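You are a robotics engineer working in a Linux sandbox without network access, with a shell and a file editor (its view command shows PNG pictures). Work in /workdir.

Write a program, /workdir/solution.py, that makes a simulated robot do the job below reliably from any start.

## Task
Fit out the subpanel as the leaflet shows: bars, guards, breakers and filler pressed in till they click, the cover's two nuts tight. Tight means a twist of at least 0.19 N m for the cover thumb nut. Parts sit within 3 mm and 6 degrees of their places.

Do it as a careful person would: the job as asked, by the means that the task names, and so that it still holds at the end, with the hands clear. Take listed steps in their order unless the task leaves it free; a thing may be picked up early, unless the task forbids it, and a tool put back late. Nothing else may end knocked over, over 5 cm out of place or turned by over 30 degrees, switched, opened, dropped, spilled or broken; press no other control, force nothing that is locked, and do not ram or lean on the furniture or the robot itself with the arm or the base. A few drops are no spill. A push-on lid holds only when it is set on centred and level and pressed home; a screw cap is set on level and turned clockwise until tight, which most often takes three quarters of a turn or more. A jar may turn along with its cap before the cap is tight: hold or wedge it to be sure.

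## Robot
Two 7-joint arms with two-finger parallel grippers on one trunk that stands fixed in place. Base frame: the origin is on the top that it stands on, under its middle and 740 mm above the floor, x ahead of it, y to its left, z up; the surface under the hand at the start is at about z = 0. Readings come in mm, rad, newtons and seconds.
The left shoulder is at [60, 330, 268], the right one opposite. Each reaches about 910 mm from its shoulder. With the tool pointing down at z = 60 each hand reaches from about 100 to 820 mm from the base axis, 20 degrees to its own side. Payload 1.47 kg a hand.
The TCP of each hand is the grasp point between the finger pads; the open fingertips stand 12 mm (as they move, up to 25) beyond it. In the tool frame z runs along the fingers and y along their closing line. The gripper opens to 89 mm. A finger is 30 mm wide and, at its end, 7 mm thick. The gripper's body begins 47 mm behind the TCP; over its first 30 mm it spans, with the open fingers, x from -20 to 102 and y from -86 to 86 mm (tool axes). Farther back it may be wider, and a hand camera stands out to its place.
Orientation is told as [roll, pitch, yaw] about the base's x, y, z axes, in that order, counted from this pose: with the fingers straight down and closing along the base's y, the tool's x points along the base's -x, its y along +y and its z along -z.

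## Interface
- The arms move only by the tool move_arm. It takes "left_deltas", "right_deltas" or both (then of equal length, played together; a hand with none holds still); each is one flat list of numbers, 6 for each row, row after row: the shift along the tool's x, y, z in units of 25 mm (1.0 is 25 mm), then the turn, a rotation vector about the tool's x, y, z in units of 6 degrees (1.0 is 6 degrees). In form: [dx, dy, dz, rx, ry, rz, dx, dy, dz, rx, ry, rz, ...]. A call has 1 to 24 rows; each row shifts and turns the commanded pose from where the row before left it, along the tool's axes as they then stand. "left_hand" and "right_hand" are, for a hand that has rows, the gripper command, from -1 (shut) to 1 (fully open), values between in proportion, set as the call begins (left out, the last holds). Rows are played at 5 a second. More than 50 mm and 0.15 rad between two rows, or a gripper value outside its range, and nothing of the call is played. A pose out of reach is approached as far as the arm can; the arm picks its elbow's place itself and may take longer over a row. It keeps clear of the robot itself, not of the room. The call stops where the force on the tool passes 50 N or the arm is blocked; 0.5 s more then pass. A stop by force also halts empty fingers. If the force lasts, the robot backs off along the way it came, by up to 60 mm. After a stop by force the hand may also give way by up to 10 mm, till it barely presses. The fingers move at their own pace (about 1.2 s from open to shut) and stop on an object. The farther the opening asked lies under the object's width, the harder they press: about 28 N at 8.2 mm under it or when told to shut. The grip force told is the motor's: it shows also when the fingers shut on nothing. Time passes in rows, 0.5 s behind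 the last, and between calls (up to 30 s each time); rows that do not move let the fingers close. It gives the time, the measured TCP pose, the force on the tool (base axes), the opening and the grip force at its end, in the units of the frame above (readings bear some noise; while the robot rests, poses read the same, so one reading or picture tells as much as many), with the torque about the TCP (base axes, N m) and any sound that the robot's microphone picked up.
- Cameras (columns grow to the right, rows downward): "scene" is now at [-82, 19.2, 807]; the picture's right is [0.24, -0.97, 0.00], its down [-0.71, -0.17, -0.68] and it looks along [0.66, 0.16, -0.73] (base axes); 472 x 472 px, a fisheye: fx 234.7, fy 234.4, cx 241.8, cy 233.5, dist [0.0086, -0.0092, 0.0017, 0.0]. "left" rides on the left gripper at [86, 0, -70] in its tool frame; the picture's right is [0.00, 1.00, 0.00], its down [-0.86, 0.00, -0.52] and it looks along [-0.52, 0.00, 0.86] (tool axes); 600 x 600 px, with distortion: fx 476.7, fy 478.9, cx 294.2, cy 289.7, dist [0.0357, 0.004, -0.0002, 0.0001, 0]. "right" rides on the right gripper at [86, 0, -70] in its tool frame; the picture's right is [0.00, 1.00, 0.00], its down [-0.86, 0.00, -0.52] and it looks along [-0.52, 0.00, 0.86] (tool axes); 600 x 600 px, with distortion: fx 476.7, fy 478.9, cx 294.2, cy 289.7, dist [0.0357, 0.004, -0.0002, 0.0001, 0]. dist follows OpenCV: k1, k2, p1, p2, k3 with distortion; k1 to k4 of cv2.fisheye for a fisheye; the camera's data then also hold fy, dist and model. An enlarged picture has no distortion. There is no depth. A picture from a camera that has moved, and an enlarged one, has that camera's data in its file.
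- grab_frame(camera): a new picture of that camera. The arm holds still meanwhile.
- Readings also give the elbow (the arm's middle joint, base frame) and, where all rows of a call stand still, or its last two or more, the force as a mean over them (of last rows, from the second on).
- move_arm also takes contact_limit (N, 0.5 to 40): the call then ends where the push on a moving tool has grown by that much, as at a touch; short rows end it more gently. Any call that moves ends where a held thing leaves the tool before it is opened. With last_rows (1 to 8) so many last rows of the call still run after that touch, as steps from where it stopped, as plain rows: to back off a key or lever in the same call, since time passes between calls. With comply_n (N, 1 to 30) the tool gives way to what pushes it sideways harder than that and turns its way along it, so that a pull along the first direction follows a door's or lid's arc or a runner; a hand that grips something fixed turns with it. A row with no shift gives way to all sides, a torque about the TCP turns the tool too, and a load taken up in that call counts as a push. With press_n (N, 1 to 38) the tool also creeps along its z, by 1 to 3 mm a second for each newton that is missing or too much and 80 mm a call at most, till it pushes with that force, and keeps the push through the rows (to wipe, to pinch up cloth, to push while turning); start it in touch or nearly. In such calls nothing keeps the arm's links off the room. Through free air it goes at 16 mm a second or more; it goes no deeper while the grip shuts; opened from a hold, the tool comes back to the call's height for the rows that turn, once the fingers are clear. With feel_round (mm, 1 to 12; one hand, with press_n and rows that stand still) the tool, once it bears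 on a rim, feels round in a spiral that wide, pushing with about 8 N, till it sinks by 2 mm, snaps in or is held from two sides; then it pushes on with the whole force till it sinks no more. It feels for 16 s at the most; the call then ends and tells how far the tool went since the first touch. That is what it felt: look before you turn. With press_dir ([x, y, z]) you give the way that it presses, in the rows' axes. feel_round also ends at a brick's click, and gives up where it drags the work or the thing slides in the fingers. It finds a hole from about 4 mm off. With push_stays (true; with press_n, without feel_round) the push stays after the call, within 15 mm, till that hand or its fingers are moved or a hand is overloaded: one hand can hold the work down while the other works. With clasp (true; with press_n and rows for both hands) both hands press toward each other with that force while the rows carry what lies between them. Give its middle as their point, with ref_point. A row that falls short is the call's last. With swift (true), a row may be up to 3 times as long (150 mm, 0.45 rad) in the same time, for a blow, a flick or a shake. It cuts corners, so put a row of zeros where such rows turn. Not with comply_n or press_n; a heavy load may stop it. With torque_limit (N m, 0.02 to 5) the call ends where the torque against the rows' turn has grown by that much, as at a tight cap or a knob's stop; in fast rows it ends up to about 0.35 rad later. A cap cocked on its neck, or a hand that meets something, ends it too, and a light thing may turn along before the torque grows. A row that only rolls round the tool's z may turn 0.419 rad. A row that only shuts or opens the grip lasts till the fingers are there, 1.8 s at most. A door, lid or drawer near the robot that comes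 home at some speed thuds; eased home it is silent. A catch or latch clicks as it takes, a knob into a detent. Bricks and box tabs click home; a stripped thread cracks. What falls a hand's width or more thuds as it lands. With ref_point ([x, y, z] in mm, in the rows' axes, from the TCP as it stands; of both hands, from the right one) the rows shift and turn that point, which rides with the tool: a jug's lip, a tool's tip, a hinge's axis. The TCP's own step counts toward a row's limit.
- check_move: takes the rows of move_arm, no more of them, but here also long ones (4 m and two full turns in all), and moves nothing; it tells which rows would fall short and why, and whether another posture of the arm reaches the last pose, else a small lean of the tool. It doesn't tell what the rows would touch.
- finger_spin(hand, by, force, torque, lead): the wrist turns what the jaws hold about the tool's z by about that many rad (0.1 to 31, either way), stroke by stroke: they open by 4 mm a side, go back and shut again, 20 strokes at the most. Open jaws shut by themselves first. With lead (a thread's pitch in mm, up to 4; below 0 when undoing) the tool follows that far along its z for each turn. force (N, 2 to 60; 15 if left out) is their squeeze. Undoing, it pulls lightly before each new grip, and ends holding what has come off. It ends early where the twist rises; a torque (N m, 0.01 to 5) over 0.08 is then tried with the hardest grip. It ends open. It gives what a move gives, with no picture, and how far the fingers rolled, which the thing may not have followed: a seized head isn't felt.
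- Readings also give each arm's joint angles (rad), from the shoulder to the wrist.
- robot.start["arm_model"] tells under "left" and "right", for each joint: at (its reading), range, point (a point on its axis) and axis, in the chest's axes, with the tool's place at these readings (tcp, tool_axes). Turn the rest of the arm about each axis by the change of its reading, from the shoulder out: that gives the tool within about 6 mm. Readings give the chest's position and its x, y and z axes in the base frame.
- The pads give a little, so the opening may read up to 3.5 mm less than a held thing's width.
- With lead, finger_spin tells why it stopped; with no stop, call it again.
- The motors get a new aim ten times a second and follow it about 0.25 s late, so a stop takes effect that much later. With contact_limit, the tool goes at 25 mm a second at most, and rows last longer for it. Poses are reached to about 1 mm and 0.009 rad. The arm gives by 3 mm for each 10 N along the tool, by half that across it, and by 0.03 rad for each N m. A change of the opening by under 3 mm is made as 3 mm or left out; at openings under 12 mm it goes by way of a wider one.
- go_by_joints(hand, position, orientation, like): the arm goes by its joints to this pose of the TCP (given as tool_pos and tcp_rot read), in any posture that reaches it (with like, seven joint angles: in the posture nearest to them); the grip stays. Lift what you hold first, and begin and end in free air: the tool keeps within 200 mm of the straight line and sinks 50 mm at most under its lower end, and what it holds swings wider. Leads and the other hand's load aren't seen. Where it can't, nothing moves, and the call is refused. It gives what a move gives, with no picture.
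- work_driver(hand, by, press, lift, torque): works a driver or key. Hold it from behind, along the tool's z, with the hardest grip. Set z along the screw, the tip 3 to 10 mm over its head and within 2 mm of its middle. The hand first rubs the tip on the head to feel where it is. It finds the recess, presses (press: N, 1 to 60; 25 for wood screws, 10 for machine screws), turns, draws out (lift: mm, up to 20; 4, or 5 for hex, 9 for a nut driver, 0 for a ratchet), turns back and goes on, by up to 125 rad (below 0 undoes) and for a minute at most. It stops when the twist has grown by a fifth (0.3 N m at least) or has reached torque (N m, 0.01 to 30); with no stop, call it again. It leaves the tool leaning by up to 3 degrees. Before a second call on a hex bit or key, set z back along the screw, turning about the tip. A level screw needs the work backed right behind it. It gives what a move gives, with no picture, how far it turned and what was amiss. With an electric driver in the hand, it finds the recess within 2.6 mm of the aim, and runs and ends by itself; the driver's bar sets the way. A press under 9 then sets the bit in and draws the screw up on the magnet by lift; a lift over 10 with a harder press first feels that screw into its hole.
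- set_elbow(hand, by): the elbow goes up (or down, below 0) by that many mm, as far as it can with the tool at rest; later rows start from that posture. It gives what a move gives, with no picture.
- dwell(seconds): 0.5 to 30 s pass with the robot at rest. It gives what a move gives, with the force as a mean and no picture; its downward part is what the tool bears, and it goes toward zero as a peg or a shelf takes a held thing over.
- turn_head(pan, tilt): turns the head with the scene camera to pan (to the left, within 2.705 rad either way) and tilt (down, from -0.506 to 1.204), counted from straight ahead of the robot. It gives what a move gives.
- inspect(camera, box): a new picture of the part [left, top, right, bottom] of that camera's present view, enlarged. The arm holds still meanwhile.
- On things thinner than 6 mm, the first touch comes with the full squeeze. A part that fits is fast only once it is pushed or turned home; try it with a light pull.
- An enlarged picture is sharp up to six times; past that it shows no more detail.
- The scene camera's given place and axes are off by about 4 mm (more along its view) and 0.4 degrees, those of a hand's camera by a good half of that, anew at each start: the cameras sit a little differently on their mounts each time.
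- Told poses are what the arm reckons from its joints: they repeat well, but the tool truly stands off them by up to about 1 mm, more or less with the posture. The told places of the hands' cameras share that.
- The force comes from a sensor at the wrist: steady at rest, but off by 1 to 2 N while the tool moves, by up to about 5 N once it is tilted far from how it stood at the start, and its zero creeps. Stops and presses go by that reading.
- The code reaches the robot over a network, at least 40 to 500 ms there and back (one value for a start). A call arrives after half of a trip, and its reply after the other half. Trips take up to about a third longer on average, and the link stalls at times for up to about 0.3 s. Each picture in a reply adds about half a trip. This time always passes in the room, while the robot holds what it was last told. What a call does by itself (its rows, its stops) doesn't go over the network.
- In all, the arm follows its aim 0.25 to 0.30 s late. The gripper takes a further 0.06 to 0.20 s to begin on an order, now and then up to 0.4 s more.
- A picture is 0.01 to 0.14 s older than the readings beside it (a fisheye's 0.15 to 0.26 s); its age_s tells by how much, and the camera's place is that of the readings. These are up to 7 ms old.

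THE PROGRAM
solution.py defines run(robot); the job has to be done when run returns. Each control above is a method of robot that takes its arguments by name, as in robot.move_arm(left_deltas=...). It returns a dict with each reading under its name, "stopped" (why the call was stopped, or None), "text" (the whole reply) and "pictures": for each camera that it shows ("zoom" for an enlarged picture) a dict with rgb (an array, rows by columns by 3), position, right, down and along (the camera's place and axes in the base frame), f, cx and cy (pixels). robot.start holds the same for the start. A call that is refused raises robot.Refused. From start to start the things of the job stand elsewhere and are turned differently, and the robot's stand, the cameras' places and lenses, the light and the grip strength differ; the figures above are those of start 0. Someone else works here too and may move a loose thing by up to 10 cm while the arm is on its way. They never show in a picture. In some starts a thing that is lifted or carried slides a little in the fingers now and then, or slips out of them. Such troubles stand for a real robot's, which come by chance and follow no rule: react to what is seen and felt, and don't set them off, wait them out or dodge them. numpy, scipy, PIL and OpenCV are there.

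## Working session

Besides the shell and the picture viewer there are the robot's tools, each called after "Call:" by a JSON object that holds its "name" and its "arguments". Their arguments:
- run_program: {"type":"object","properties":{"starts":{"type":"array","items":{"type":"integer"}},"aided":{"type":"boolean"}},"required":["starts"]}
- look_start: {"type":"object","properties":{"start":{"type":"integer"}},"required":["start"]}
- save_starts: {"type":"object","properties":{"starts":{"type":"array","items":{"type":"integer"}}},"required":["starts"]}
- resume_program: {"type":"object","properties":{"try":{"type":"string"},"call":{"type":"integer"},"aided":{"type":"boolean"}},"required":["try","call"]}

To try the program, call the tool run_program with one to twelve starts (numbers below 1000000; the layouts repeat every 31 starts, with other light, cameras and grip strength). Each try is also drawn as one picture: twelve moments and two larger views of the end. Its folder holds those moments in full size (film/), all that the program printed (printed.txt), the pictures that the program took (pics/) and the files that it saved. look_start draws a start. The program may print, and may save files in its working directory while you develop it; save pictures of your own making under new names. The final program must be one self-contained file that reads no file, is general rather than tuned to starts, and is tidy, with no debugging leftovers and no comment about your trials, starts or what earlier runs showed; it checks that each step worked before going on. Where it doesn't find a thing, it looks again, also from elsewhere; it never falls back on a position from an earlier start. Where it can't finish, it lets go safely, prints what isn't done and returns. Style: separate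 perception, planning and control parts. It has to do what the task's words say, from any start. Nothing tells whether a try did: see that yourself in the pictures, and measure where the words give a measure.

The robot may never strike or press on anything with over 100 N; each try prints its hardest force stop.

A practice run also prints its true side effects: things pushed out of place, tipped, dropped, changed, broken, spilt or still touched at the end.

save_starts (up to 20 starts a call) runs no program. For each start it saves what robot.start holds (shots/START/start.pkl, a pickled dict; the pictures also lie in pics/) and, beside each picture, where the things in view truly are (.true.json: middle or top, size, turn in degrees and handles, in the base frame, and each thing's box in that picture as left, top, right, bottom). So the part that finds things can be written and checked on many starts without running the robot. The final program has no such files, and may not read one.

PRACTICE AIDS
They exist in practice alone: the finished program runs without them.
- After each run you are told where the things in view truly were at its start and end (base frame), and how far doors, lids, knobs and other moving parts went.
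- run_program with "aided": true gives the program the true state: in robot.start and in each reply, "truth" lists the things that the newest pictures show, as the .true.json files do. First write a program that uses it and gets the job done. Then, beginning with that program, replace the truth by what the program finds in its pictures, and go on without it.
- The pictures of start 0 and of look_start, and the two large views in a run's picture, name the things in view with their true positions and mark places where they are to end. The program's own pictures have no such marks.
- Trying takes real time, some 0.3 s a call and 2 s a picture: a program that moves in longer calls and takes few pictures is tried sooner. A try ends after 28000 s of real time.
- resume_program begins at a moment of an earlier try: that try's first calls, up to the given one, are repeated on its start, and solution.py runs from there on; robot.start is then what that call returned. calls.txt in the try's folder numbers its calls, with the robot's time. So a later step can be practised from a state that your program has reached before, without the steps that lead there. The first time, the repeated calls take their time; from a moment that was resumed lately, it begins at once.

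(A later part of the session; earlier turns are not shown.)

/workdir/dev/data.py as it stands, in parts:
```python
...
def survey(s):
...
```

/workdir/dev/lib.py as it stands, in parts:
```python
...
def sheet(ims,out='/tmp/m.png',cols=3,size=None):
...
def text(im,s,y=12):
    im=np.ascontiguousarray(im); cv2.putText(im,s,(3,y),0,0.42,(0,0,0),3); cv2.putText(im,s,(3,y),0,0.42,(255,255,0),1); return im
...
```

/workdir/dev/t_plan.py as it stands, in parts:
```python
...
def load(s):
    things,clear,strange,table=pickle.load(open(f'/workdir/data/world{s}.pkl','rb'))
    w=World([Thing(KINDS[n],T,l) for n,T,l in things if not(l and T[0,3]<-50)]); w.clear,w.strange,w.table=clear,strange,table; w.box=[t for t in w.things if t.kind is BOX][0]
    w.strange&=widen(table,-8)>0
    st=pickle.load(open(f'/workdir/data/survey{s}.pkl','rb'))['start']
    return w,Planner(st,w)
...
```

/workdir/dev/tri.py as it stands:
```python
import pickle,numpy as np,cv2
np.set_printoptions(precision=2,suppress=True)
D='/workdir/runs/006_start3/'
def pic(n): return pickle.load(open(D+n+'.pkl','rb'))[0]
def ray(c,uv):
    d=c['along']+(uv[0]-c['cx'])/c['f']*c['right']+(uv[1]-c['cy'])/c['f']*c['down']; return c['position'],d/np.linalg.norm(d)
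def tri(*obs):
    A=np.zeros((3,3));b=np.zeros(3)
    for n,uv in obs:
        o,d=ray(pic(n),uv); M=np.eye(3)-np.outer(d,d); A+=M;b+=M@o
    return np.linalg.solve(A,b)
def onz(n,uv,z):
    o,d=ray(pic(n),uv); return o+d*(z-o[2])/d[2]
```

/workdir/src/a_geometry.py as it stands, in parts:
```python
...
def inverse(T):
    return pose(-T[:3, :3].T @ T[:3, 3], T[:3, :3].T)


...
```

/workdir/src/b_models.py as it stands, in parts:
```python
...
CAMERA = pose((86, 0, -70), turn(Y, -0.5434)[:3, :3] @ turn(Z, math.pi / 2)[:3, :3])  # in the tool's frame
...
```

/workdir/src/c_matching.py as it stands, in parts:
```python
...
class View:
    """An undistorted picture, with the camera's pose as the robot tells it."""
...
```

```bash
cd /workdir; cat dev/x_ctl.py dev/lib.py dev/data.py dev/xbuild.sh dev/exp4.py dev/exp3.py dev/t_detect.py dev/t_plan.py; ls runs; ls shots | head -40
```

```text
import pickle
np.set_printoptions(precision=2,suppress=True,linewidth=200)
def tipz(w): return math.sqrt(55**2-(w/2-8.9)**2)-29.5
class Abort(Exception): pass
class XArm:
    def __init__(s,robot,side):
        s.r,s.side=robot,side; s.kin=Kinematics(robot.start,side); s.upd(robot.start); s.C=s.T
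    def upd(s,rep):
        g=lambda k:rep[s.side+'_'+k]
        s.T=tool_pose(g('tool_pos'),g('tcp_rot')); s.q=np.array(g('joint angles')); s.w=g('width'); s.F=np.array(g('ft_force')); s.M=np.array(g('torque')); s.gf=g('grip_force'); s.rep=rep
        extra={k:v for k,v in rep.items() if not k.startswith(('left_','right_','chest','head','stop')) and 'joints allow' not in k and k not in('text','pictures','truth','clock','arm_model') and v is not None}
        if extra: print('   >>',extra)
        st=rep.get('stopped')
        if st and 'as much as was asked' not in st: print('   !!',st[:150])
        return rep
    def log(s,tag=''): print(f"{tag} t={s.rep['clock']} p={s.T[:3,3]} F={s.F} M={s.M} w={s.w} gf={s.gf}")
    def line(s,G,step=30,ang=0.1,w=None,soft=False,**kw):
        D=inverse(s.C)@G; rv=rotvec(D); n=max(1,math.ceil(max(norm(D[:3,3])/step,norm(rv)/ang)))
        rows=[list(Rotation.from_rotvec(-rv*i/n).apply(D[:3,3]/n/25))+list(rv/n/(6*DEG)) for i in range(n)]
        for i in range(0,n,24):
            a={s.side+'_deltas':[float(v) for r in rows[i:i+24] for v in r]}
            if w is not None: a[s.side+'_hand']=float(np.clip(2*w/89-1,-1,1))
            if s.upd(s.r.move_arm(**a,**kw))['stopped']: break
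        st=s.rep['stopped']
        if not st: s.C=G
        elif "row's line" in st:
            d=unit(G[:3,3]-s.C[:3,3]); s.C=pose(s.C[:3,3]+d*(d@(s.T[:3,3]-s.C[:3,3])),G[:3,:3])
        else:
            s.C=s.T
            if not soft: raise Abort(st)
        return s.rep
    def err(s,G): return np.append(G[:3,3]-s.T[:3,3],1e3*rotvec(G@inverse(s.T)))
    def go(s,G,**kw): s.line(G,**kw); print('go',s.err(G))
    def grip(s,w):
        s.upd(s.r.move_arm(**{s.side+'_deltas':[0]*6,s.side+'_hand':float(np.clip(2*w/89-1,-1,1))})); s.log('grip %.0f'%w)
    def still(s,n=3,**kw): return s.upd(s.r.move_arm(**{s.side+'_deltas':[0]*6*n},**kw))
    def jump(s,G,must=True):
        q,ok=s.kin.solve(G); t=s.rep['clock']
        try: s.upd(s.r.go_by_joints(hand=s.side,position=list(G[:3,3]),orientation=list(tool_angles(G)),like=list(q[0])))
        except s.r.Refused as e:
            print('REFUSED',ok,q,e)
            if must: raise Abort()
            return False
        if s.rep['stopped']: raise Abort()
        s.C=G; return True
    def pic(s,name,box=(5,5,595,595)):
        rep=s.r.inspect(camera=s.side,box=list(box)); p=rep['pictures']['zoom']
        pickle.dump((p,rep.get('truth'),dict(T=s.T,w=s.w,q=s.q)),open(name+'.pkl','wb')); return rep
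    def see(s,look,dist,head,tilt):
        G=hanging((0,0,0),head+math.pi,0.5434-tilt); al=G[:3,:3]@[-0.517,0,0.856]
        G[:3,3]=np.array(look)-al*dist-G[:3,:3]@[86,0,-70]; return s.jump(G,False)
def up(h,T): return shift(z=h)@T
def atz(z,T): return shift(z=z-T[2,3])@T
def probe(L,depth,step=1.0,fmax=42,n=24):
    L.line(up(-depth,L.C),step=3,contact_limit=3); L.log('touch')
    for i in range(n):
        L.line(up(-step,L.C),soft=True); L.log(' push')
        if L.F[2]>fmax or L.rep['stopped']: break

import glob,pickle,sys,os,time
sys.path.insert(0,'/workdir/dev')
def load_src(g,upto='z'):
    for f in sorted(glob.glob('/workdir/src/*.py')):
        if os.path.basename(f)[0]<=upto: exec(compile(open(f).read(),f,'exec'),g)
load_src(globals(),os.environ.get('UPTO','z'))
np.set_printoptions(precision=2,suppress=True,linewidth=200)
def pk(path): return pickle.load(open(path,'rb'))[0]
def overlay(view,items,scale=1,gamma=0.7,crop=None,img=None):
    """items: (shape, shape->camera pose[,colour])"""
    im=(255*(view.rgb/255.)**gamma).astype('uint8') if img is None else img
    im=cv2.resize(im,None,fx=scale,fy=scale,interpolation=cv2.INTER_CUBIC)
    for it in items:
        sh,T=it[:2]; col=it[2] if len(it)>2 else (0,255,255)
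        i=sh.visible(inverse(T)[:3,3])
        i=i[~view.blocked(apply(view.pose@T,sh.middle[i]))]
        a=(view.pixels(apply(T,sh.middle[i]-0.55*sh.half[i]))+.5)*scale-.5; b=(view.pixels(apply(T,sh.middle[i]+0.55*sh.half[i]))+.5)*scale-.5
        for p,q in zip(a,b):
            if max(abs(p).max(),abs(q).max())<2e4: cv2.line(im,tuple((p*16).astype(int)),tuple((q*16).astype(int)),col,1,cv2.LINE_AA,4)
    if crop is not None:
        x0,y0,x1,y1=[int(max(0,v*scale)) for v in crop]; im=im[y0:y1,x0:x1]
    return im
def sheet(ims,out='/tmp/m.png',cols=3,size=None):
    from PIL import Image
    size=size or max(max(i.shape[:2]) for i in ims)
    W=Image.new('RGB',(size*min(cols,len(ims)),size*((len(ims)+cols-1)//cols)))
    for k,a in enumerate(ims):
        if a.size==0: continue
        im=Image.fromarray(np.ascontiguousarray(a)); s=size/max(im.size)
        if abs(s-1)>1e-3: im=im.resize((max(1,int(im.size[0]*s)),max(1,int(im.size[1]*s))),Image.LANCZOS)
        W.paste(im,(size*(k%cols),size*(k//cols)))
    W.save(out)
def text(im,s,y=12):
    im=np.ascontiguousarray(im); cv2.putText(im,s,(3,y),0,0.42,(0,0,0),3); cv2.putText(im,s,(3,y),0,0.42,(255,255,0),1); return im
def edge_offsets(match,shape,names=None,minn=3):
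    """per model edge, the 3d displacement which the pictures ask for"""
    rows={}
    for e,(view,sh,place) in zip(match.edges,match.terms):
        if sh is not shape or not len(e.at): continue
        T=place(match.x); J=np.stack([(e.moved(T@pose(a*0.01))-e.moved(T))*100 for a in np.eye(3)],1)
        like=e.likeness(e.moved(T),0.5); k=like.argmax(1)
        for i in range(len(k)):
            if like[i,k[i]]>0.1: rows.setdefault(int(sh.edge[e.index[i],0]),[]).append((J[i],e.offset[i,k[i]]-e.moved(T)[i],1/(0.1+e.pixel[i])))
    for n,r in sorted(rows.items()):
        if len(r)<minn: continue
        J=np.array([a[0] for a in r]);o=np.array([a[1] for a in r]);w=np.array([a[2] for a in r])
        ww=w.copy()
        for _ in range(8):
            d=np.linalg.solve((J*ww[:,None]**2).T@J+np.eye(3)*1.0,(J*ww[:,None]**2).T@o); ww=w/np.sqrt(1+((J@d-o)/0.15)**2)
        m=shape.edge[:,0]==n; mid=shape.middle[m].mean(0); ax=np.abs(shape.half[m][0]).argmax()
        print('xyz'[ax],'mid',mid,'len %.0f'%(2*norm(shape.half[m]).sum()),'n',len(r),'d',d,'rms %.2f'%np.median(np.abs(J@d-o)))
import pickle,io,numpy as np
from PIL import Image
def unpack(p):
    p=dict(p); p['rgb']=np.array(Image.open(io.BytesIO(p.pop('png')))); return p
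def survey(s):
    d=pickle.load(open(f'/workdir/data/survey{s}.pkl','rb'))
    tr={}
    for r in d['out']:
        r['pic']=unpack(r['pic'])
        t=r['truth']; t=t['things'] if isinstance(t,dict) else t
        for o in t or []: tr[(o['name'],tuple(o['centre']))]=o
    d['truth']=list(tr.values()); d['by']={r['tag']:r for r in d['out']}
    return d
#!/bin/bash
cd /workdir; cat src/[a-f]*.py dev/x_ctl.py $1 > solution.py; python3 -c "import ast;ast.parse(open('solution.py').read())"
import re
def run(robot):
    L,R=XArm(robot,'left'),XArm(robot,'right')
    R.jump(hanging((68,-730,380),-1.57)); L.grip(36); rng=np.random.default_rng(0); k=L.kin
    def rows(A,Gs):
        out=[];C=A.C
        for G in Gs: D=inverse(C)@G; out+=[*(D[:3,3]/25),*(rotvec(D)/(6*DEG))]; C=G
        return out
    def goto(q):
        for p in np.linspace(L.q,q,2+int(np.abs(q-L.q)[:6].max()/0.9))[1:]:
            G=k.forward(p)[0][0]
            L.upd(robot.go_by_joints(hand='left',position=list(G[:3,3]),orientation=list(tool_angles(G)),like=list(p))); L.C=G
    for flip in(0,1):
      for yaw,tilt in((0,0),(90,0),(180,0),(0,20),(90,20),(180,20),(0,35),(90,35),(180,35),(90,50)):
        O=turn(Y,tilt*DEG)@hanging((0,0,0),yaw*DEG)
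        G=pose((60+230,330,160))@O
        seeds=rng.uniform([-1.5,-1,-2,1.5,-3,-1.5,-3],[1.5,1,2,3,3,2,3],(200,7))
        q,ok=k.solve(np.tile(G,(200,1,1)),seeds,40); q=q[ok&((q[:,5]<0)==flip)&(k.forward(q)[1][:,3,2]>300)]
        if not len(q): print(flip,yaw,tilt,'none'); continue
        q=q[np.argmin(np.abs(q[:,2])+3*np.maximum(0,np.abs(q[:,[4,6]])-2.7).sum(1))]
        try:
            hi=k.solve(pose((450,330,330))@O,q)[0][0]
            goto(hi); goto(q)
        except robot.Refused as e: print(flip,yaw,tilt,'REF',q,str(e)[:60]); L.jump(hanging((450,330,330),0),False); continue
        t=robot.check_move(left_deltas=rows(L,[pose((60+230,330,30))@O,pose((60+40,330,30))@O]))['text']
        m=re.findall(r'row (\d): ([^;]*); short by ([\d.]+)',t)
        print(flip,yaw,tilt,L.q.round(1),[(a,b.replace(' (1 is at the shoulder)','')[-22:],40+float(c)) for a,b,c in m] or t[:100])
        goto(hi)
def run(robot):
    L,R=XArm(robot,'left'),XArm(robot,'right')
    R.jump(hanging((68,-730,380),-1.57)); L.grip(36)
    def chk(A,G):
        D=inverse(A.C)@G; t=robot.check_move(**{A.side+'_deltas':[*(D[:3,3]/25),*(rotvec(D)/(6*DEG))]})['text']; print('    chk',t[:230].replace('\n',' '))
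    for r,ln,yaw in((260,0,0),(220,0,0),(180,0,0),(150,0,0),(120,0,0),(120,-20,0),(100,-25,0),(180,0,1.57),(150,0,3.1)):
        G=hanging((60+r,330,130),yaw,ln*DEG)
        L.jump(hanging((400,330,200),0.3))
        try:
            L.upd(robot.go_by_joints(hand='left',position=list(G[:3,3]),orientation=list(tool_angles(G)))); L.C=G; print(r,ln,yaw,'ok',L.q); chk(L,up(-100,G))
        except robot.Refused as e:
            print(r,ln,yaw,'REF',str(e)[:120]); chk(L,up(-100,G))
    L.jump(hanging((400,330,200),0.3)); L.jump(hanging((68,730,380),1.57))
    for p,yaw,ln in(((250,330),0.8,0),((180,330),0,0),((160,300),0,0),((148,345),0,0),((148,345),0.9,20),((130,229),1.5,0),((95,483),1.4,30)):
        G=hanging((*p,130),yaw,ln*DEG); R.jump(hanging((400,0,200),0.3))
        try:
            R.upd(robot.go_by_joints(hand='right',position=list(G[:3,3]),orientation=list(tool_angles(G)))); R.C=G; print('R',p,yaw,ln,'ok',R.q); chk(R,up(-100,G))
        except robot.Refused as e:
            print('R',p,yaw,ln,'REF',str(e)[:120])
import sys; sys.path.insert(0,'/workdir/dev')
from lib import *
from data import survey
CAM=pose((86,0,-70),np.array([[0,1,0],[-.856,0,-.517],[-.517,0,.856]]).T)
NAMES={'neutral bar':NEUTRAL_BAR,'ground bar':GROUND_BAR,'lug guard':GUARD,'main breaker':MAIN,'blue-handled breaker':BLUE,'red-handled breaker':RED,'ground fault breaker':FAULT,'filler plate':FILLER,'cover thumb nut':NUT,'subpanel cover':COVER}
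OPEN=Shape(fingers(89)+hand(89)[:2])
def build(s):
    d=survey(s); w=World([Thing(COLUMN,shift(60,330),False),Thing(COLUMN,shift(60,-330),False),Thing(MAST,shift(),False)]); fs=[]
    for t in ['right35','right-10','left-75','left-25','left25','left65','left105']:
        v=View(d['by'][t]['pic'],t[0]); v.blockers=[(OPEN,v.told@inverse(CAM))]; fs.append(w.read(v))
    w.box=w.find_large(BOX,fs); leaf=w.find_large(LEAFLET,fs,w.box.pose@shift(y=300)); cov=w.find_large(COVER,fs)
    for f in fs: w.update(f)
    return d,w,fs,leaf
def draw(w):
    im=np.zeros(w.clear.shape+(3,),np.uint8); im[w.table]=(70,70,70); im[w.clear]=(60,120,60); im[w.strange]=(255,0,0)
    for th in w.things:
        for so in th.kind.shape.solids: stamp(im,apply(th.pose,so),(255,255,0) if th.loose else (150,150,255))
    return im[::-1,::-1].copy()
if __name__=='__main__':
  for s in map(int,sys.argv[1:]):
    t0=time.time(); d,w,fs,leaf=build(s); out=[]; used=[]
    for o in d['truth']:
        if o['name'] not in NAMES: continue
        c=np.array(o['centre']); th=min(w.things,key=lambda t:norm(t.middle[:2]-c[:2])); e=th.middle-c
        if norm(e[:2])>30: out.append('MISS %s %s'%(o['name'],c)); continue
        used.append(th)
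        if th.kind is not NAMES[o['name']] or abs(e[2])>1.2 or norm(e)>7: out.append('BAD %s as %s %s'%(o['name'],th.kind.name,e))
    out+=['EXTRA %s %s'%(t.kind.name,t.middle) for t in w.things if t.loose and t not in used]
    B=w.box.pose; print(s,'%.0fs'%(time.time()-t0),'box %.0f %.0f %.1f'%(*B[:2,3],heading(B[:,0])/DEG),'leaf',leaf and '%.0f %.0f %.0f'%(*leaf.pose[:2,3],heading(leaf.pose[:,0])/DEG),*out,flush=True)
    pickle.dump(([(t.kind.name,t.pose,t.loose) for t in w.things],w.clear,w.strange,w.table),open(f'/workdir/data/world{s}.pkl','wb')); cv2.imwrite(f'/tmp/w{s}.png',draw(w)[...,::-1])
import sys; sys.path.insert(0,'/workdir/dev')
from lib import *
from data import survey
KINDS={k.name:k for k in PARTS+[BOX,COVER,LEAFLET,COLUMN,MAST]}
def load(s):
    things,clear,strange,table=pickle.load(open(f'/workdir/data/world{s}.pkl','rb'))
    w=World([Thing(KINDS[n],T,l) for n,T,l in things if not(l and T[0,3]<-50)]); w.clear,w.strange,w.table=clear,strange,table; w.box=[t for t in w.things if t.kind is BOX][0]
    w.strange&=widen(table,-8)>0
    st=pickle.load(open(f'/workdir/data/survey{s}.pkl','rb'))['start']
    return w,Planner(st,w)
def lean(T): return math.degrees(math.atan2(T[2,0],-T[2,2]))
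if __name__=='__main__':
  for s in map(int,sys.argv[1:]):
    w,P=load(s); out=[]
    for step in leaflet_steps():
        c=w.of_kind(step.kind)
        if not c: continue
        th=c[0]; t0=time.time(); d=[]; at=th.middle
        for _ in range(5):
            m=next(P.moves(th,step),None)
            if m is None: d.append('FAIL(%d,%d r%d)'%(*th.middle[:2],th.kind.rest_of(th.pose))); break
            if m.final: d.append('F' if m.side=='left' else 'Fr'); break
            d.append('%s%d:%.0f>%.0f/w%.0f'%('' if m.side=='left' else 'R',th.kind.rest_of(m.goal),lean(th.pose@m.grip.tool),lean(m.goal@m.grip.tool),m.grip.width)); th.pose=m.goal
        th.pose=w.box.pose@step.seat; th.loose=False; w.clear|=(norm(CELLS-at[:2])<th.kind.radius*(0.8 if th.kind is COVER else 1))&w.table
        dt=time.time()-t0
        if d!=['F'] or dt>3: out.append(step.kind.name[:3]+'['+' '.join(d)+']'+('%.0fs'%dt if dt>5 else ''))
    print(s,*out,flush=True)
002_start1
004_start3
005_start3
006_start3
007_start5
008_start0
008_start1
008_start10
008_start11
008_start2
008_start3
008_start4
008_start5
008_start6
008_start7
008_start8
008_start9
009_start12
009_start13
009_start14
009_start15
009_start16
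009_start17
009_start18
009_start19
009_start20
009_start21
010_start22
010_start23
010_start24
010_start25
010_start26
010_start27
010_start28
010_start29
010_start30
011_start3
012_start3
013_start3
014_start3
015_start17
0
1
10
11
12
13
14
15
16
17
18
19
2
20
21
22
23
24
25
26
27
28
29
3
30
4
5
6
7
8
9
```

View /workdir/start0/pics/000_scene.png

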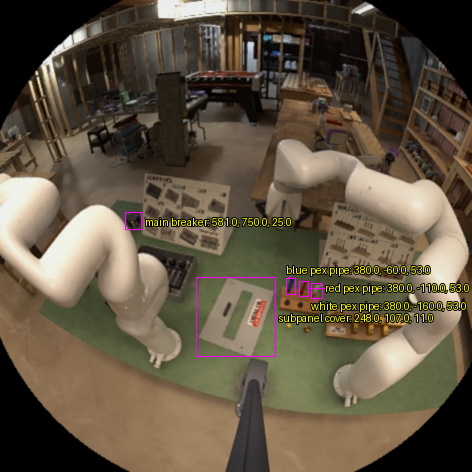

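```bash
cd /workdir; ls runs/013_start3 runs/011_start3 runs/006_start3 | head -120; cat dev/exp2.py; cat dev/exp1.py
```

```text
runs/006_start3:
blue0.pkl
blue1.pkl
blue2.pkl
blue3.pkl
box0.pkl
box0_0.pkl
box0_1.pkl
box0_2.pkl
box0_3.pkl
box1.pkl
box1_0.pkl
box1_1.pkl
box1_2.pkl
box1_3.pkl
box2.pkl
box2_0.pkl
box2_1.pkl
box2_2.pkl
box2_3.pkl
box3.pkl
box3_0.pkl
box3_1.pkl
box3_2.pkl
box3_3.pkl
box4.pkl
box4_0.pkl
box4_1.pkl
box4_2.pkl
box4_3.pkl
calls.txt
cover0.pkl
cover1.pkl
cover2.pkl
film
film.png
gf0.pkl
gf1.pkl
gf2.pkl
gf3.pkl
guard0.pkl
guard1.pkl
guard2.pkl
guard3.pkl
main0.pkl
main1.pkl
main2.pkl
main3.pkl
neutral0.pkl
neutral1.pkl
neutral2.pkl
neutral3.pkl
nut0.pkl
nut1.pkl
nut2.pkl
nut3.pkl
pics
printed.txt
red0.pkl
red1.pkl
red2.pkl
red3.pkl
solution.py

runs/011_start3:
calls.txt
d0_all.pkl
d0_b0.pkl
d0_b1.pkl
d0_b2.pkl
d0_g0.pkl
d0_g1.pkl
d0_lug.pkl
d0_lug2.pkl
d0_n0.pkl
d0_n1.pkl
d0_stud2.pkl
d1_all.pkl
d1_b0.pkl
d1_b1.pkl
d1_b2.pkl
d1_g0.pkl
d1_g1.pkl
d1_lug.pkl
d1_lug2.pkl
d1_n0.pkl
d1_n1.pkl
d1_stud.pkl
d1_stud2.pkl
d2_all.pkl
d2_b0.pkl
d2_b1.pkl
d2_b2.pkl
d2_g0.pkl
d2_g1.pkl
d2_lug.pkl
d2_lug2.pkl
d2_n0.pkl
d2_n1.pkl
d2_stud.pkl
d3_all.pkl
d3_b0.pkl
d3_b1.pkl
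d3_b2.pkl
d3_g0.pkl
d3_g1.pkl
d3_lug.pkl
d3_lug2.pkl
d3_n0.pkl
d3_n1.pkl
d4_all.pkl
d4_b0.pkl
d4_b1.pkl
d4_b2.pkl
d4_g0.pkl
d4_g1.pkl
d4_lug.pkl
d4_lug2.pkl
d4_n0.pkl
d4_n1.pkl
def run(robot):
    L,R=XArm(robot,'left'),XArm(robot,'right')
    R.jump(hanging((300,-330,330),0))
    L.jump(hanging((400,560,200),0.5))
    for w in(30,24,12,0):
        L.grip(w); L.line(hanging((400,560,35),0.5)); L.line(hanging((400,560,15),0.5),step=3,contact_limit=3); L.log('table'); L.line(hanging((400,560,40),0.5))
    L.line(hanging((400,560,200),0.5)); L.grip(89)
    for i,(h,t) in enumerate(((2,0),(2.5,0.6),(3.6,0.6),(0.6,0.5))):
        L.see((144,121,9),260,h,t) and L.pic(f'filler{i}',(220,220,380,380))
    L.jump(hanging((487,386,150),178*DEG-math.pi)); L.grip(40)
    G=hanging((487,386,tipz(22)+4),178*DEG-math.pi); L.go(G); L.pic('guard_pre'); L.grip(0); L.line(up(120,G)); L.log('lift'); L.pic('guard_held')
    S=BOX@hanging((75,66,39+tipz(22)+4),90*DEG)
    L.jump(up(110,S)); L.go(up(20,S)); L.pic('guard_hover'); print('seat z',S[2,3]); probe(L,25,2,n=10); L.pic('guard_in')
    L.line(up(8,L.C)); L.log('relax'); L.grip(30); L.line(up(100,L.C)); L.pic('guard_done')
    for r in(450,550,650):
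      for rel in(0,45,90,135,180,-90):
        p=L.kin.base+r*np.array([math.cos(0.9),math.sin(0.9)])
        G=hanging((*p,230),0.9+rel*DEG,75*DEG)
        print(r,rel,end=' ')
        if L.jump(G,False):
            d=G[:3,:3].T@[0,0,-170/25]
            print('    ',robot.check_move(left_deltas=[*d,0,0,0])['text'][:200])
BOX=flat(329.1,-40.6,-89.65*DEG)
def probe(L,depth,step=1.0,fmax=42):
    L.line(up(-depth,L.T),step=3,contact_limit=3); L.log('touch')
    for i in range(24):
        L.line(shift(z=-step)@L.T); L.log(' push')
        if L.F[2]>fmax or L.rep['stopped']: break
def run(robot):
    L,R=XArm(robot,'left'),XArm(robot,'right')
    R.jump(hanging((300,-330,330),0))
    L.jump(hanging((330,100,200),0))
    R.see((330,100,30),300,1.57,1.0)
    for w in(24,0):
        L.grip(w); L.go(hanging((330,100,35),0)); L.line(hanging((330,100,5),0),step=3,contact_limit=3); L.log('table'); R.pic(f'tip{w}',(150,150,450,450)); L.line(hanging((330,100,40),0))
    L.line(hanging((330,100,200),0))
    R.jump(hanging((300,-330,330),0))
    for i,(h,t) in enumerate(((0,0),(0.5,0.7),(2,0.7),(-1.2,0.7))):
        L.see((144,121,9),220,h+2,t) and L.pic(f'filler{i}',(200,200,400,400))
    # guard
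    L.jump(hanging((487,386,150),178*DEG-math.pi)); L.grip(40)
    G=hanging((487,386,tipz(22)+4),178*DEG-math.pi); L.go(G); L.pic('guard_pre'); L.grip(0); L.line(up(120,L.T)); L.log('lift'); L.pic('guard_held')
    S=BOX@hanging((75,66,39+tipz(22)+4),0)
    L.jump(up(110,S)); L.go(up(20,S)); L.pic('guard_hover'); probe(L,25,2); L.pic('guard_in')
    L.line(up(8,L.T)); L.log('relax'); L.grip(32); L.line(up(100,L.T)); L.pic('guard_done')
    # breaker
    P=shift(308,407,12)@turn(Z,math.atan2(-0.13,0.99))@pose(rotation=np.array([[0,0,1],[0,-1,0],[1,0,0]]))@shift(z=-36.5)
    a=15*DEG
    grasp=shift(0,0,47)@pose(rotation=np.array([[0,0,-1],[0,1,0],[1,0,0]]))@turn(Y,-a)
    G=P@grasp; G[2,3]=tipz(42)*math.cos(a)+15*math.sin(a)+2
    G=shift(*(P[:3,2]*(58-(inverse(P)@G@shift(z=12))[2,3])))@G; grasp=inverse(P)@G; print(G,grasp)
    L.jump(up(130,G)); L.grip(62); L.go(G); L.pic('br_pre'); L.grip(0); L.line(up(130,L.T)); L.log('lift'); L.pic('br_held')
    for yaw in np.arange(0,360,5)*DEG:
        Q=flat(420,560,yaw); G=Q@grasp
        if abs(wrap(heading(G[:3,2])-heading(G[:2,3]-L.kin.base)))<0.05: break
    print(G)
    L.jump(up(130,G)); L.go(up(8,G)); L.pic('br_hover'); L.log(); L.line(up(-5,G),step=2,contact_limit=3); L.log('set'); print(L.err(G)); L.grip(62); L.line(L.T@shift(z=-45)); L.line(up(130,L.T)); 
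    print(L.pic('br_up').get('truth'))
    hg=hanging((0,2.5,64+1+tipz(9)),0)
    G=Q@hg; L.jump(up(100,G)); L.grip(30); L.go(G); L.pic('br2_pre'); L.grip(0); L.line(up(130,L.T)); L.log('lift'); L.pic('br2_held')
    S=BOX@shift(-12.7,0,19)@hg
    L.jump(up(130,S)); L.go(up(20,S)); L.pic('br2_hover'); print('seat z',S[2,3]); probe(L,25,2); L.pic('br2_in')
    L.line(up(8,L.T)); L.log('relax'); L.grip(22); L.line(up(100,L.T)); print(L.pic('br2_done').get('truth'))
```

```bash
cd /workdir; cat > /tmp/v.py <<'E'
import sys; sys.path.insert(0,'/workdir/dev')
from lib import *
from data import survey
d=survey(3)
sheet([text(d['by'][t]['pic']['rgb'],t) for t in ['right35','right-10','left-75','left-25','left25','left65']],size=520)
for o in d['truth']: print(o)
print(d['start'].keys())
E
python3 /tmp/v.py | cut -c1-330
```

```text
{'name': 'subpanel cover', 'centre': [287.0, -370.0, 11.0], 'size': [274.0, 194.0, 22.0], 'yaw': -168.0, 'tilt': 0, 'foot_top_z': [0.0, 22.0]}
{'name': 'neutral bar', 'centre': [334.0, 186.0, 7.0], 'size': [100.0, 13.0, 16.0], 'yaw': -69.0, 'tilt': 90, 'foot_top_z': [0.0, 13.0]}
{'name': 'ground bar', 'centre': [476.0, 26.0, 7.0], 'size': [72.0, 13.0, 16.0], 'yaw': -124.0, 'tilt': 90, 'foot_top_z': [0.0, 13.0]}
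{'name': 'lug guard', 'centre': [183.0, 19.0, 10.0], 'size': [22.0, 22.0, 19.0], 'yaw': 153.0, 'tilt': 0, 'foot_top_z': [0.0, 19.0]}
{'name': 'lug guard', 'centre': [487.0, 386.0, 10.0], 'size': [22.0, 22.0, 19.0], 'yaw': 178.0, 'tilt': 0, 'foot_top_z': [0.0, 19.0]}
{'name': 'main breaker', 'centre': [466.0, 164.0, 25.0], 'size': [50.0, 72.0, 73.0], 'yaw': -29.0, 'tilt': 90, 'foot_top_z': [0.0, 50.0]}
{'name': 'blue-handled breaker', 'centre': [444.0, 282.0, 12.0], 'size': [24.0, 72.0, 73.0], 'yaw': -156.0, 'tilt': 90, 'foot_top_z': [0.0, 24.0]}
{'name': 'red-handled breaker', 'centre': [308.0, 407.0, 12.0], 'size': [24.0, 72.0, 73.0], 'yaw': 15.0, 'tilt': 90, 'foot_top_z': [0.0, 24.0]}
{'name': 'red-handled breaker', 'centre': [470.0, -89.0, 12.0], 'size': [24.0, 72.0, 73.0], 'yaw': 97.0, 'tilt': 90, 'foot_top_z': [0.0, 24.0]}
{'name': 'blue-handled breaker', 'centre': [39.0, 200.0, 12.0], 'size': [24.0, 72.0, 73.0], 'yaw': 161.0, 'tilt': 90, 'foot_top_z': [0.0, 24.0]}
{'name': 'ground fault breaker', 'centre': [627.0, 287.0, 12.0], 'size': [24.0, 72.0, 73.0], 'yaw': 167.0, 'tilt': 90, 'foot_top_z': [0.0, 24.0]}
{'name': 'filler plate', 'centre': [144.0, 121.0, 9.0], 'size': [24.0, 52.0, 18.0], 'yaw': 64.0, 'tilt': 0, 'foot_top_z': [0.0, 18.0]}
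{'name': 'blue pex pipe', 'centre': [380.0, -560.0, 53.0], 'size': [15.0, 15.0, 90.0], 'yaw': -90.0, 'tilt': 0, 'foot_top_z': [8.0, 98.0]}
{'name': 'red pex pipe', 'centre': [380.0, -610.0, 53.0], 'size': [15.0, 15.0, 90.0], 'yaw': -90.0, 'tilt': 0, 'foot_top_z': [8.0, 98.0]}
{'name': 'pipe stopper', 'centre': [320.0, -560.0, 26.0], 'size': [21.0, 21.0, 27.0], 'yaw': -90.0, 'tilt': 0, 'foot_top_z': [12.0, 39.0]}
{'name': 'cover thumb nut', 'centre': [192.0, 283.0, 7.0], 'size': [22.0, 22.0, 14.0], 'yaw': 35.0, 'tilt': 0, 'foot_top_z': [0.0, 14.0]}
{'name': 'cover thumb nut', 'centre': [250.0, 312.0, 7.0], 'size': [22.0, 22.0, 14.0], 'yaw': -10.0, 'tilt': 0, 'foot_top_z': [0.0, 14.0]}
dict_keys(['stopped', 'text', 'clock', 'left_tool_pos', 'left_tcp_rot', 'left_ft_force', 'left_torque', 'left_width', 'left_grip_force', 'left_joint angles', 'left_elbow', 'right_tool_pos', 'right_tcp_rot', 'right_ft_force', 'right_torque', 'right_width', 'right_grip_force', 'right_joint angles', 'right_elbow', 'chest position',
```

View /tmp/m.png

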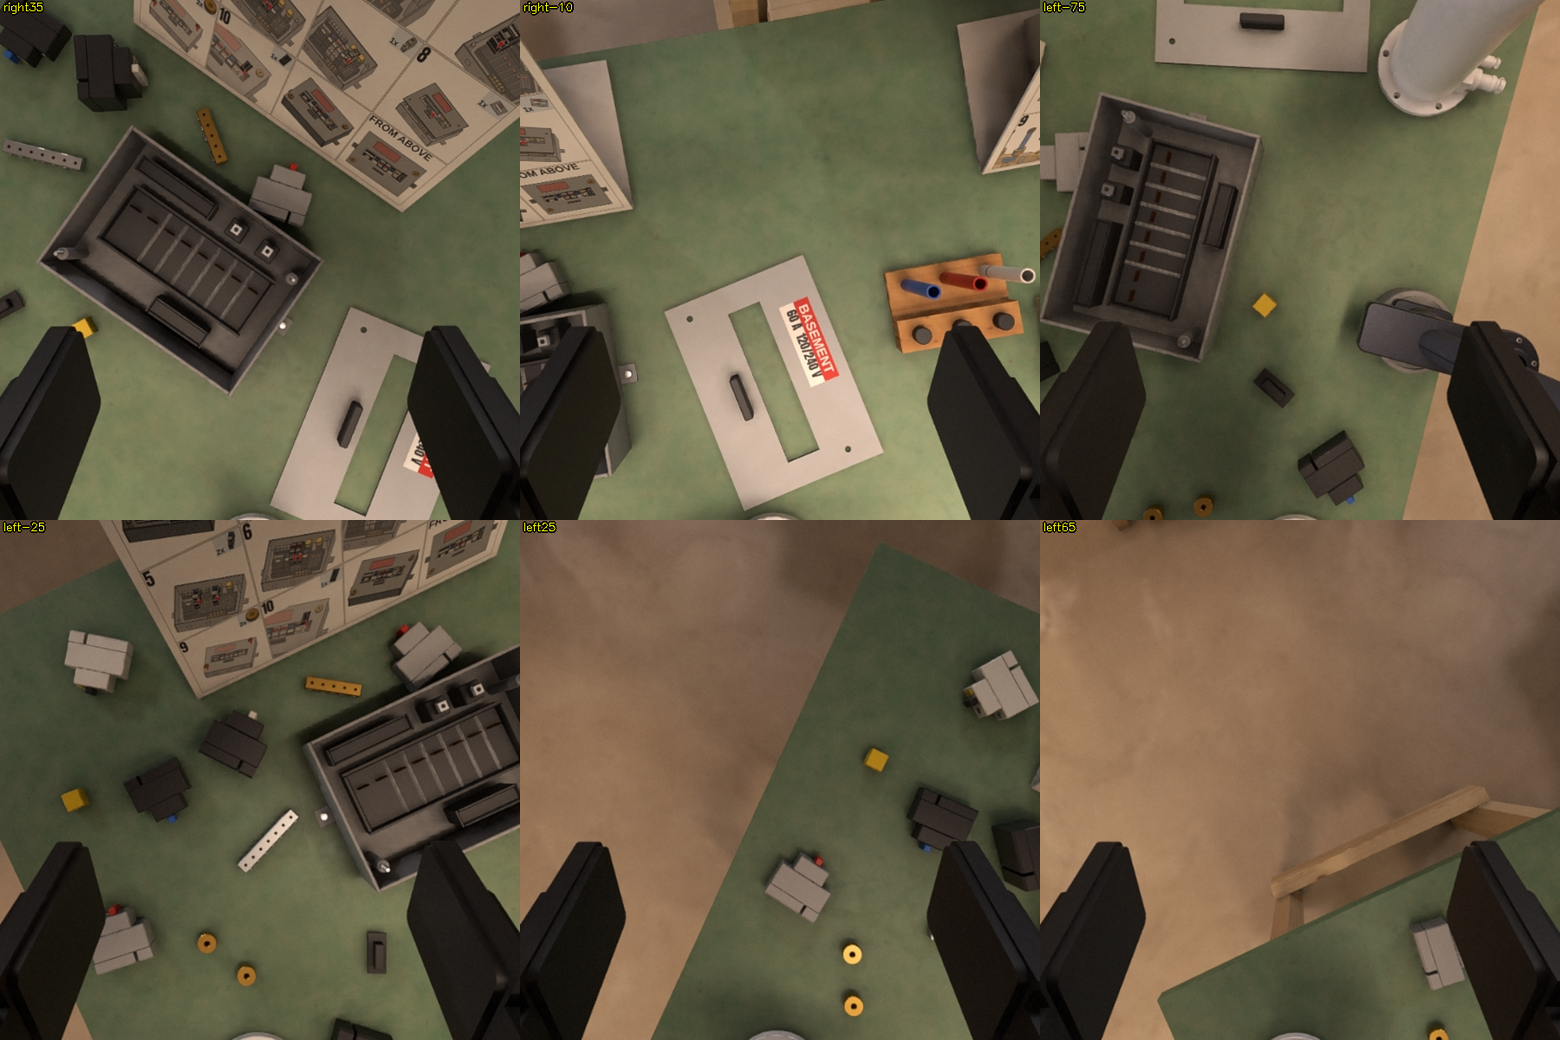

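```bash
cd /workdir; df -h . | tail -1; cat dev/sweep.py | sed -n 1,67p | cut -c1-220; ls runs/013_start3/pics | head -8; cat runs/013_start3/pics/$(ls runs/013_start3/pics | grep json | sed -n 5p); python3 - <<'E'
import sys; sys.path.insert(0,'/workdir/dev')
from lib import *
from data import survey
for n in ('filler0','guard_hover'):
    p,_,d=pickle.load(open(f'runs/013_start3/{n}.pkl','rb')); v=View(p); print(p['f'],p['cx'],p['cy'],p['rgb'].shape); print(inverse(d['T']@CAMERA)@v.told)
for s in range(0,31,3):
    st=survey(s)['start']; print(s,st['left_tool_pos'],st['right_tool_pos'],st['left_tcp_rot'],st['right_tcp_rot'],st['arm_model']['left']['point'][0])
E
```

```text
/dev/vda        252G  2.4G   79G   3% /
import sys; sys.path.insert(0,'/workdir/dev')
from tri import *
from scipy.spatial.transform import Rotation as Rot
from scipy.optimize import least_squares
import re
def gray(c):
    g=cv2.GaussianBlur(np.sqrt(c['rgb'].astype(np.float32)/255),(0,0),0.8); return g
names=[f'box{k}_{i}' for k in range(5) for i in range(4)]
C={n:pic(n) for n in names}
for c in C.values(): c['g']=gray(c)
def cam(c,cal):
    Rc=np.stack([c['right'],c['down'],c['along']],1); Rc=Rot.from_matrix(Rc).as_matrix()
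    return c['position']+Rc@cal[:3],Rc@Rot.from_rotvec(cal[3:6]/300).as_matrix()
def proj(c,cal,pose,P):
    R=Rot.from_euler('z',pose[2]/100).as_matrix(); W=P@R.T+[pose[0],pose[1],0]
    o,Rc=cam(c,cal); d=(W-o)@Rc; return d[...,:2]/d[...,2:]*c['f']+[c['cx'],c['cy']]
def samp(g,uv):
    sh=uv.shape[:-1]; u=uv.reshape(-1,2).astype(np.float32); n=len(u); pad=(-n)%1000
    u=np.concatenate([u,np.zeros((pad,2),np.float32)]).reshape(-1,1000,2)
    return cv2.remap(g,u,None,cv2.INTER_LINEAR,borderMode=cv2.BORDER_CONSTANT,borderValue=(np.nan,)*3).reshape(-1,3)[:n].reshape(*sh,3)
def rim(x):
    H=x[9]; a,b,t=135,95,x[10]; P=[];T=[]
    for A,Bv in((a,b),(a-t,b-t)):
        for s in(-1,1):
            for u in np.linspace(-120,120,17): P.append([u,s*Bv,H]);T.append([1,0,0])
            for u in np.linspace(-80,80,11): P.append([s*A,u,H]);T.append([0,1,0])
    return np.array(P,float),np.array(T,float)
def calib():
    x=np.array([0,0,0,0,0,0,329.3,-41.8,-157.08,65,3.])
    for K in(14,8,5,3,2,2):
        obs=[]
        for n,c in C.items():
            P,T=rim(x); uv=proj(c,x[:6],x[6:9],P); t=proj(c,x[:6],x[6:9],P+T)-uv; t/=np.linalg.norm(t,axis=1)[:,None]; nr=t[:,::-1]*[1,-1]
            # bright stripe between outer and inner edge
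            m=len(P)//2; mid=(uv[:m]+uv[m:])/2; w=((uv[:m]-uv[m:])*nr[:m]).sum(1)/2
            offs=np.arange(-K,K+.01,.25); al=np.arange(-6,7,2)
            def prof(sh): return samp(c['g'],mid[:,None,None]+(offs[None,:,None,None]+sh[:,None,None,None])*nr[:m,None,None]+al[None,None,:,None]*t[:m,None,None]).mean(2)
            e=np.linalg.norm(prof(w+.7)-prof(w-.7),axis=2)*np.linalg.norm(prof(-w+.7)-prof(-w-.7),axis=2)
            ok=np.isfinite(e).all(1); e=np.nan_to_num(e); j=e.argmax(1); ok&=e.max(1)>3e-4
            obs.append((c,np.where(ok)[0],nr[:m][ok],mid[ok]+offs[j][ok,None]*nr[:m][ok]))
        def res(x):
            P,T=rim(x); m=len(P)//2; M=(P[:m]+P[m:])/2
            return np.concatenate([((proj(c,x[:6],x[6:9],M[i])-q)*nr).sum(1) for c,i,nr,q in obs]+[x[:6]*0.3,[(x[10]-3)*100]])
        r=least_squares(res,x,loss='cauchy',f_scale=1.0); x=r.x
    print(x,np.median(np.abs(r.fun)))
    return x
def section(x,axis,rng,span,zr=(0,88),step=0.2,views=names):
    us=np.arange(*rng,step); zs=np.arange(*zr,step); al=np.linspace(*span,10)
    P=np.zeros((len(zs),len(us),len(al),3)); P[...,axis]=us[None,:,None]; P[...,1-axis]=al; P[...,2]=zs[:,None,None]
    per={}
    for n in views:
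        c=C[n]; uv=proj(c,x[:6],x[6:9],P); t=uv[:,:,-1]-uv[:,:,0]; t/=np.linalg.norm(t,axis=-1,keepdims=True); nr=(t[...,::-1]*[1,-1])[:,:,None]
        e=np.linalg.norm(np.nanmean(samp(c['g'],uv+.7*nr)-samp(c['g'],uv-.7*nr),axis=2),axis=-1)
        per.setdefault(n[:4],[]).append(e)
    E=np.nanmean([np.nanmean(np.minimum(v,0.03),0) for v in map(np.array,per.values())],0)
    im=np.clip(np.nan_to_num(E)/0.03,0,1)**2*255
    im=cv2.resize(im[::-1].astype('uint8'),None,fx=2,fy=2); im=cv2.cvtColor(im,cv2.COLOR_GRAY2BGR); s=2/step
    for u in range(int(np.ceil(rng[0]/10)*10),int(rng[1]),10):
        p=int((u-rng[0])*s+1); cv2.line(im,(p,0),(p,im.shape[0]),(0,70,0)); cv2.putText(im,str(u),(p,10),0,0.4,(0,255,255))
    for z in range(int(np.ceil(zr[0]/10)*10),int(zr[1]),10):
        p=int((zr[1]-z)*s-1); cv2.line(im,(0,p),(im.shape[1],p),(0,70,0)); cv2.putText(im,str(z),(0,p),0,0.4,(0,255,255))
    return im
if __name__=='__main__':
    import warnings; warnings.simplefilter('ignore')
    x=calib(); np.save('/workdir/data/cal006.npy',x)
    a=section(x,0,(-10,140),(-25,5),(0,40)); b=section(x,1,(-100,50),(25,33),(0,72))
    cv2.imwrite('/tmp/m.png',np.vstack([a,b]))
000_left.json
000_left.png
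000_right.json
000_right.png
000_scene.json
000_scene.png
029_zoom.json
029_zoom.png
{"position": [275.1, 186.5, 223.2], "right": [0.444, -0.896, -0.0037], "down": [-0.7374, -0.3676, 0.5666], "along": [-0.5091, -0.2488, -0.824], "f": 1789.2, "cx": 278.4, "cy": 261.5, "age_s": 0.076}Traceback (most recent call last):
  File "<stdin>", line 5, in <module>
FileNotFoundError: [Errno 2] No such file or directory: 'runs/013_start3/filler0.pkl'
```

```bash
cd /workdir; ls runs/013_start3; python3 - <<'E'
import sys; sys.path.insert(0,'/workdir/dev')
from lib import *
from data import survey
for n in sorted(glob.glob('runs/013_start3/*.pkl'))[:3]:
    p,_,d=pickle.load(open(n,'rb')); v=View(p); print(n,p['f'],p['cx'],p['cy'],p['rgb'].shape); print(inverse(d['T']@CAMERA)@v.told)
for s in range(0,31,3):
    st=survey(s)['start']; print(s,st['left_tool_pos'],st['right_tool_pos'],st['left_tcp_rot'],st['right_tcp_rot'],st['arm_model']['left']['point'][0])
E
sed -n '/^def run/,$p' runs/010_start22/solution.py
```

```text
calls.txt
filler1.pkl
filler2.pkl
filler3.pkl
film
film.png
guard_done.pkl
guard_held.pkl
guard_hover.pkl
guard_in.pkl
guard_pre.pkl
pics
printed.txt
solution.py
runs/013_start3/filler1.pkl 1789.2 278.4 261.5 (600, 600, 3)
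[[ 1.    0.    0.   -0.69]
 [-0.    1.    0.    0.11]
 [-0.   -0.    1.    0.31]
 [ 0.    0.    0.    1.  ]]
runs/013_start3/filler2.pkl 1789.2 278.4 261.5 (600, 600, 3)
[[ 1.   -0.   -0.   -0.15]
 [ 0.    1.    0.    0.25]
 [ 0.   -0.    1.    0.03]
 [ 0.    0.    0.    1.  ]]
runs/013_start3/filler3.pkl 1789.2 278.4 261.5 (600, 600, 3)
[[ 1.    0.    0.    0.63]
 [-0.    1.   -0.    0.21]
 [-0.    0.    1.    0.36]
 [ 0.    0.    0.    1.  ]]
0 [67.9, 730.3, 380.6] [462.6, 17.0, 282.6] [0.0, 0.002, 0.0] [0.0, 0.0, 0.0] [60.0, 330.0, 0.0]
3 [419.2, 271.8, 330.3] [459.8, -55.2, 348.9] [0.0, 0.0, 0.0] [0.0, 0.0, 0.0] [60.0, 330.0, 0.0]
6 [68.4, 730.4, 335.1] [389.9, 37.0, 278.7] [0.0, 0.0, 0.0] [0.002, 0.0, 0.0] [60.0, 330.0, 0.0]
9 [68.4, 730.3, 351.3] [461.2, 40.7, 343.5] [0.0, 0.0, 0.0] [0.0, 0.0, 0.0] [60.0, 330.0, 0.0]
12 [68.6, 730.3, 294.7] [389.7, 35.2, 358.3] [0.0, 0.0, 0.0] [0.0, -0.002, 0.002] [60.0, 330.0, 0.0]
15 [68.4, 730.4, 380.4] [387.4, 55.9, 298.3] [0.0, 0.0, 0.0] [0.0, 0.0, 0.0] [60.0, 330.0, 0.0]
18 [412.6, 331.0, 306.9] [388.6, -47.5, 320.1] [0.002, 0.0, -0.004] [0.0, 0.0, 0.0] [60.0, 330.0, 0.0]
21 [372.3, 121.7, 344.0] [350.8, -174.0, 323.7] [0.0, 0.0, 0.0] [0.0, 0.0, 0.0] [60.0, 330.0, 0.0]
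24 [390.5, 413.7, 354.1] [462.0, 28.1, 289.3] [0.0, 0.0, 0.0] [0.0, 0.0, 0.0] [60.0, 330.0, 0.0]
27 [68.6, 730.2, 289.6] [454.1, 88.3, 294.4] [-0.002, 0.0, 0.0] [0.0, 0.0, 0.0] [60.0, 330.0, 0.0]
30 [400.1, 232.9, 321.4] [382.9, -82.3, 380.1] [0.0, -0.002, 0.0] [0.0, 0.0, 0.0] [60.0, 330.0, 0.0]
def run(robot):
    np.set_printoptions(precision=3,suppress=True)
    b=B(robot); K={h:Kin(robot.start,h) for h in('left','right')}
    out=[]
    def keep(tag,rep):
        for k,p in rep['pictures'].items():
            out.append(dict(tag=tag,pic=pack(p),truth=rep.get('truth'),q={h:b.last[h+'_joint angles'] for h in K},p=dict(b.p),R=dict(b.R)))
    def jump(h,p,R):
        p=np.array(p,float); q,e=K[h].ik(p,R,K[h].seed(p,R))
        try:
            return b.upd(robot.go_by_joints(hand=h,position=list(p),orientation=list(R2rpy(R)),like=list(q[0])))
        except robot.Refused as ex: print('refused',p,q,e,ex)
    def over(h,az,r,z):
        az=math.radians(az); R=toolR(az,0.5434,az)
        cam=K[h].pt[0]*[1,1,0]+[r*math.cos(az),r*math.sin(az),z]
        jump(h,cam-R@[86,0,-70],R); keep(f'{h}{round(math.degrees(az))}',robot.grab_frame(camera=h))
    b.go('right',b.p['right']*[1,1,0]+[0,0,420]); b.go('left',b.p['left']*[1,1,0]+[0,0,420])
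    over('right',35,400,540); over('right',-10,400,540)
    jump('right',[0,-700,400],toolR(-1.73))
    for az in(-75,-25,25,65,105): over('left',az,400,540)
    jump('left',[-250,560,400],toolR(2.5))
    robot.turn_head(pan=0.3,tilt=0.95)
    keep('scene',robot.grab_frame(camera='scene'))
    for bx in([40,110,240,310],[200,110,400,310]): keep('zoom',robot.inspect(camera='scene',box=bx))
    lf=[o for r in out for o in (r['truth']['things'] if isinstance(r['truth'],dict) else r['truth']) if o['name']=='subpanel leaflet']
    if lf:
        c=np.array(lf[0]['centre']); P=c+[-50,-100,-70]
        robot.turn_head(pan=math.atan2(P[1],P[0]),tilt=0.78)
        keep('leaf',robot.inspect(camera='scene',box=[200,195,280,275]))
    pickle.dump(dict(out=out,start={k:v for k,v in robot.start.items() if k!='pictures'}),open('survey.pkl','wb'))
```

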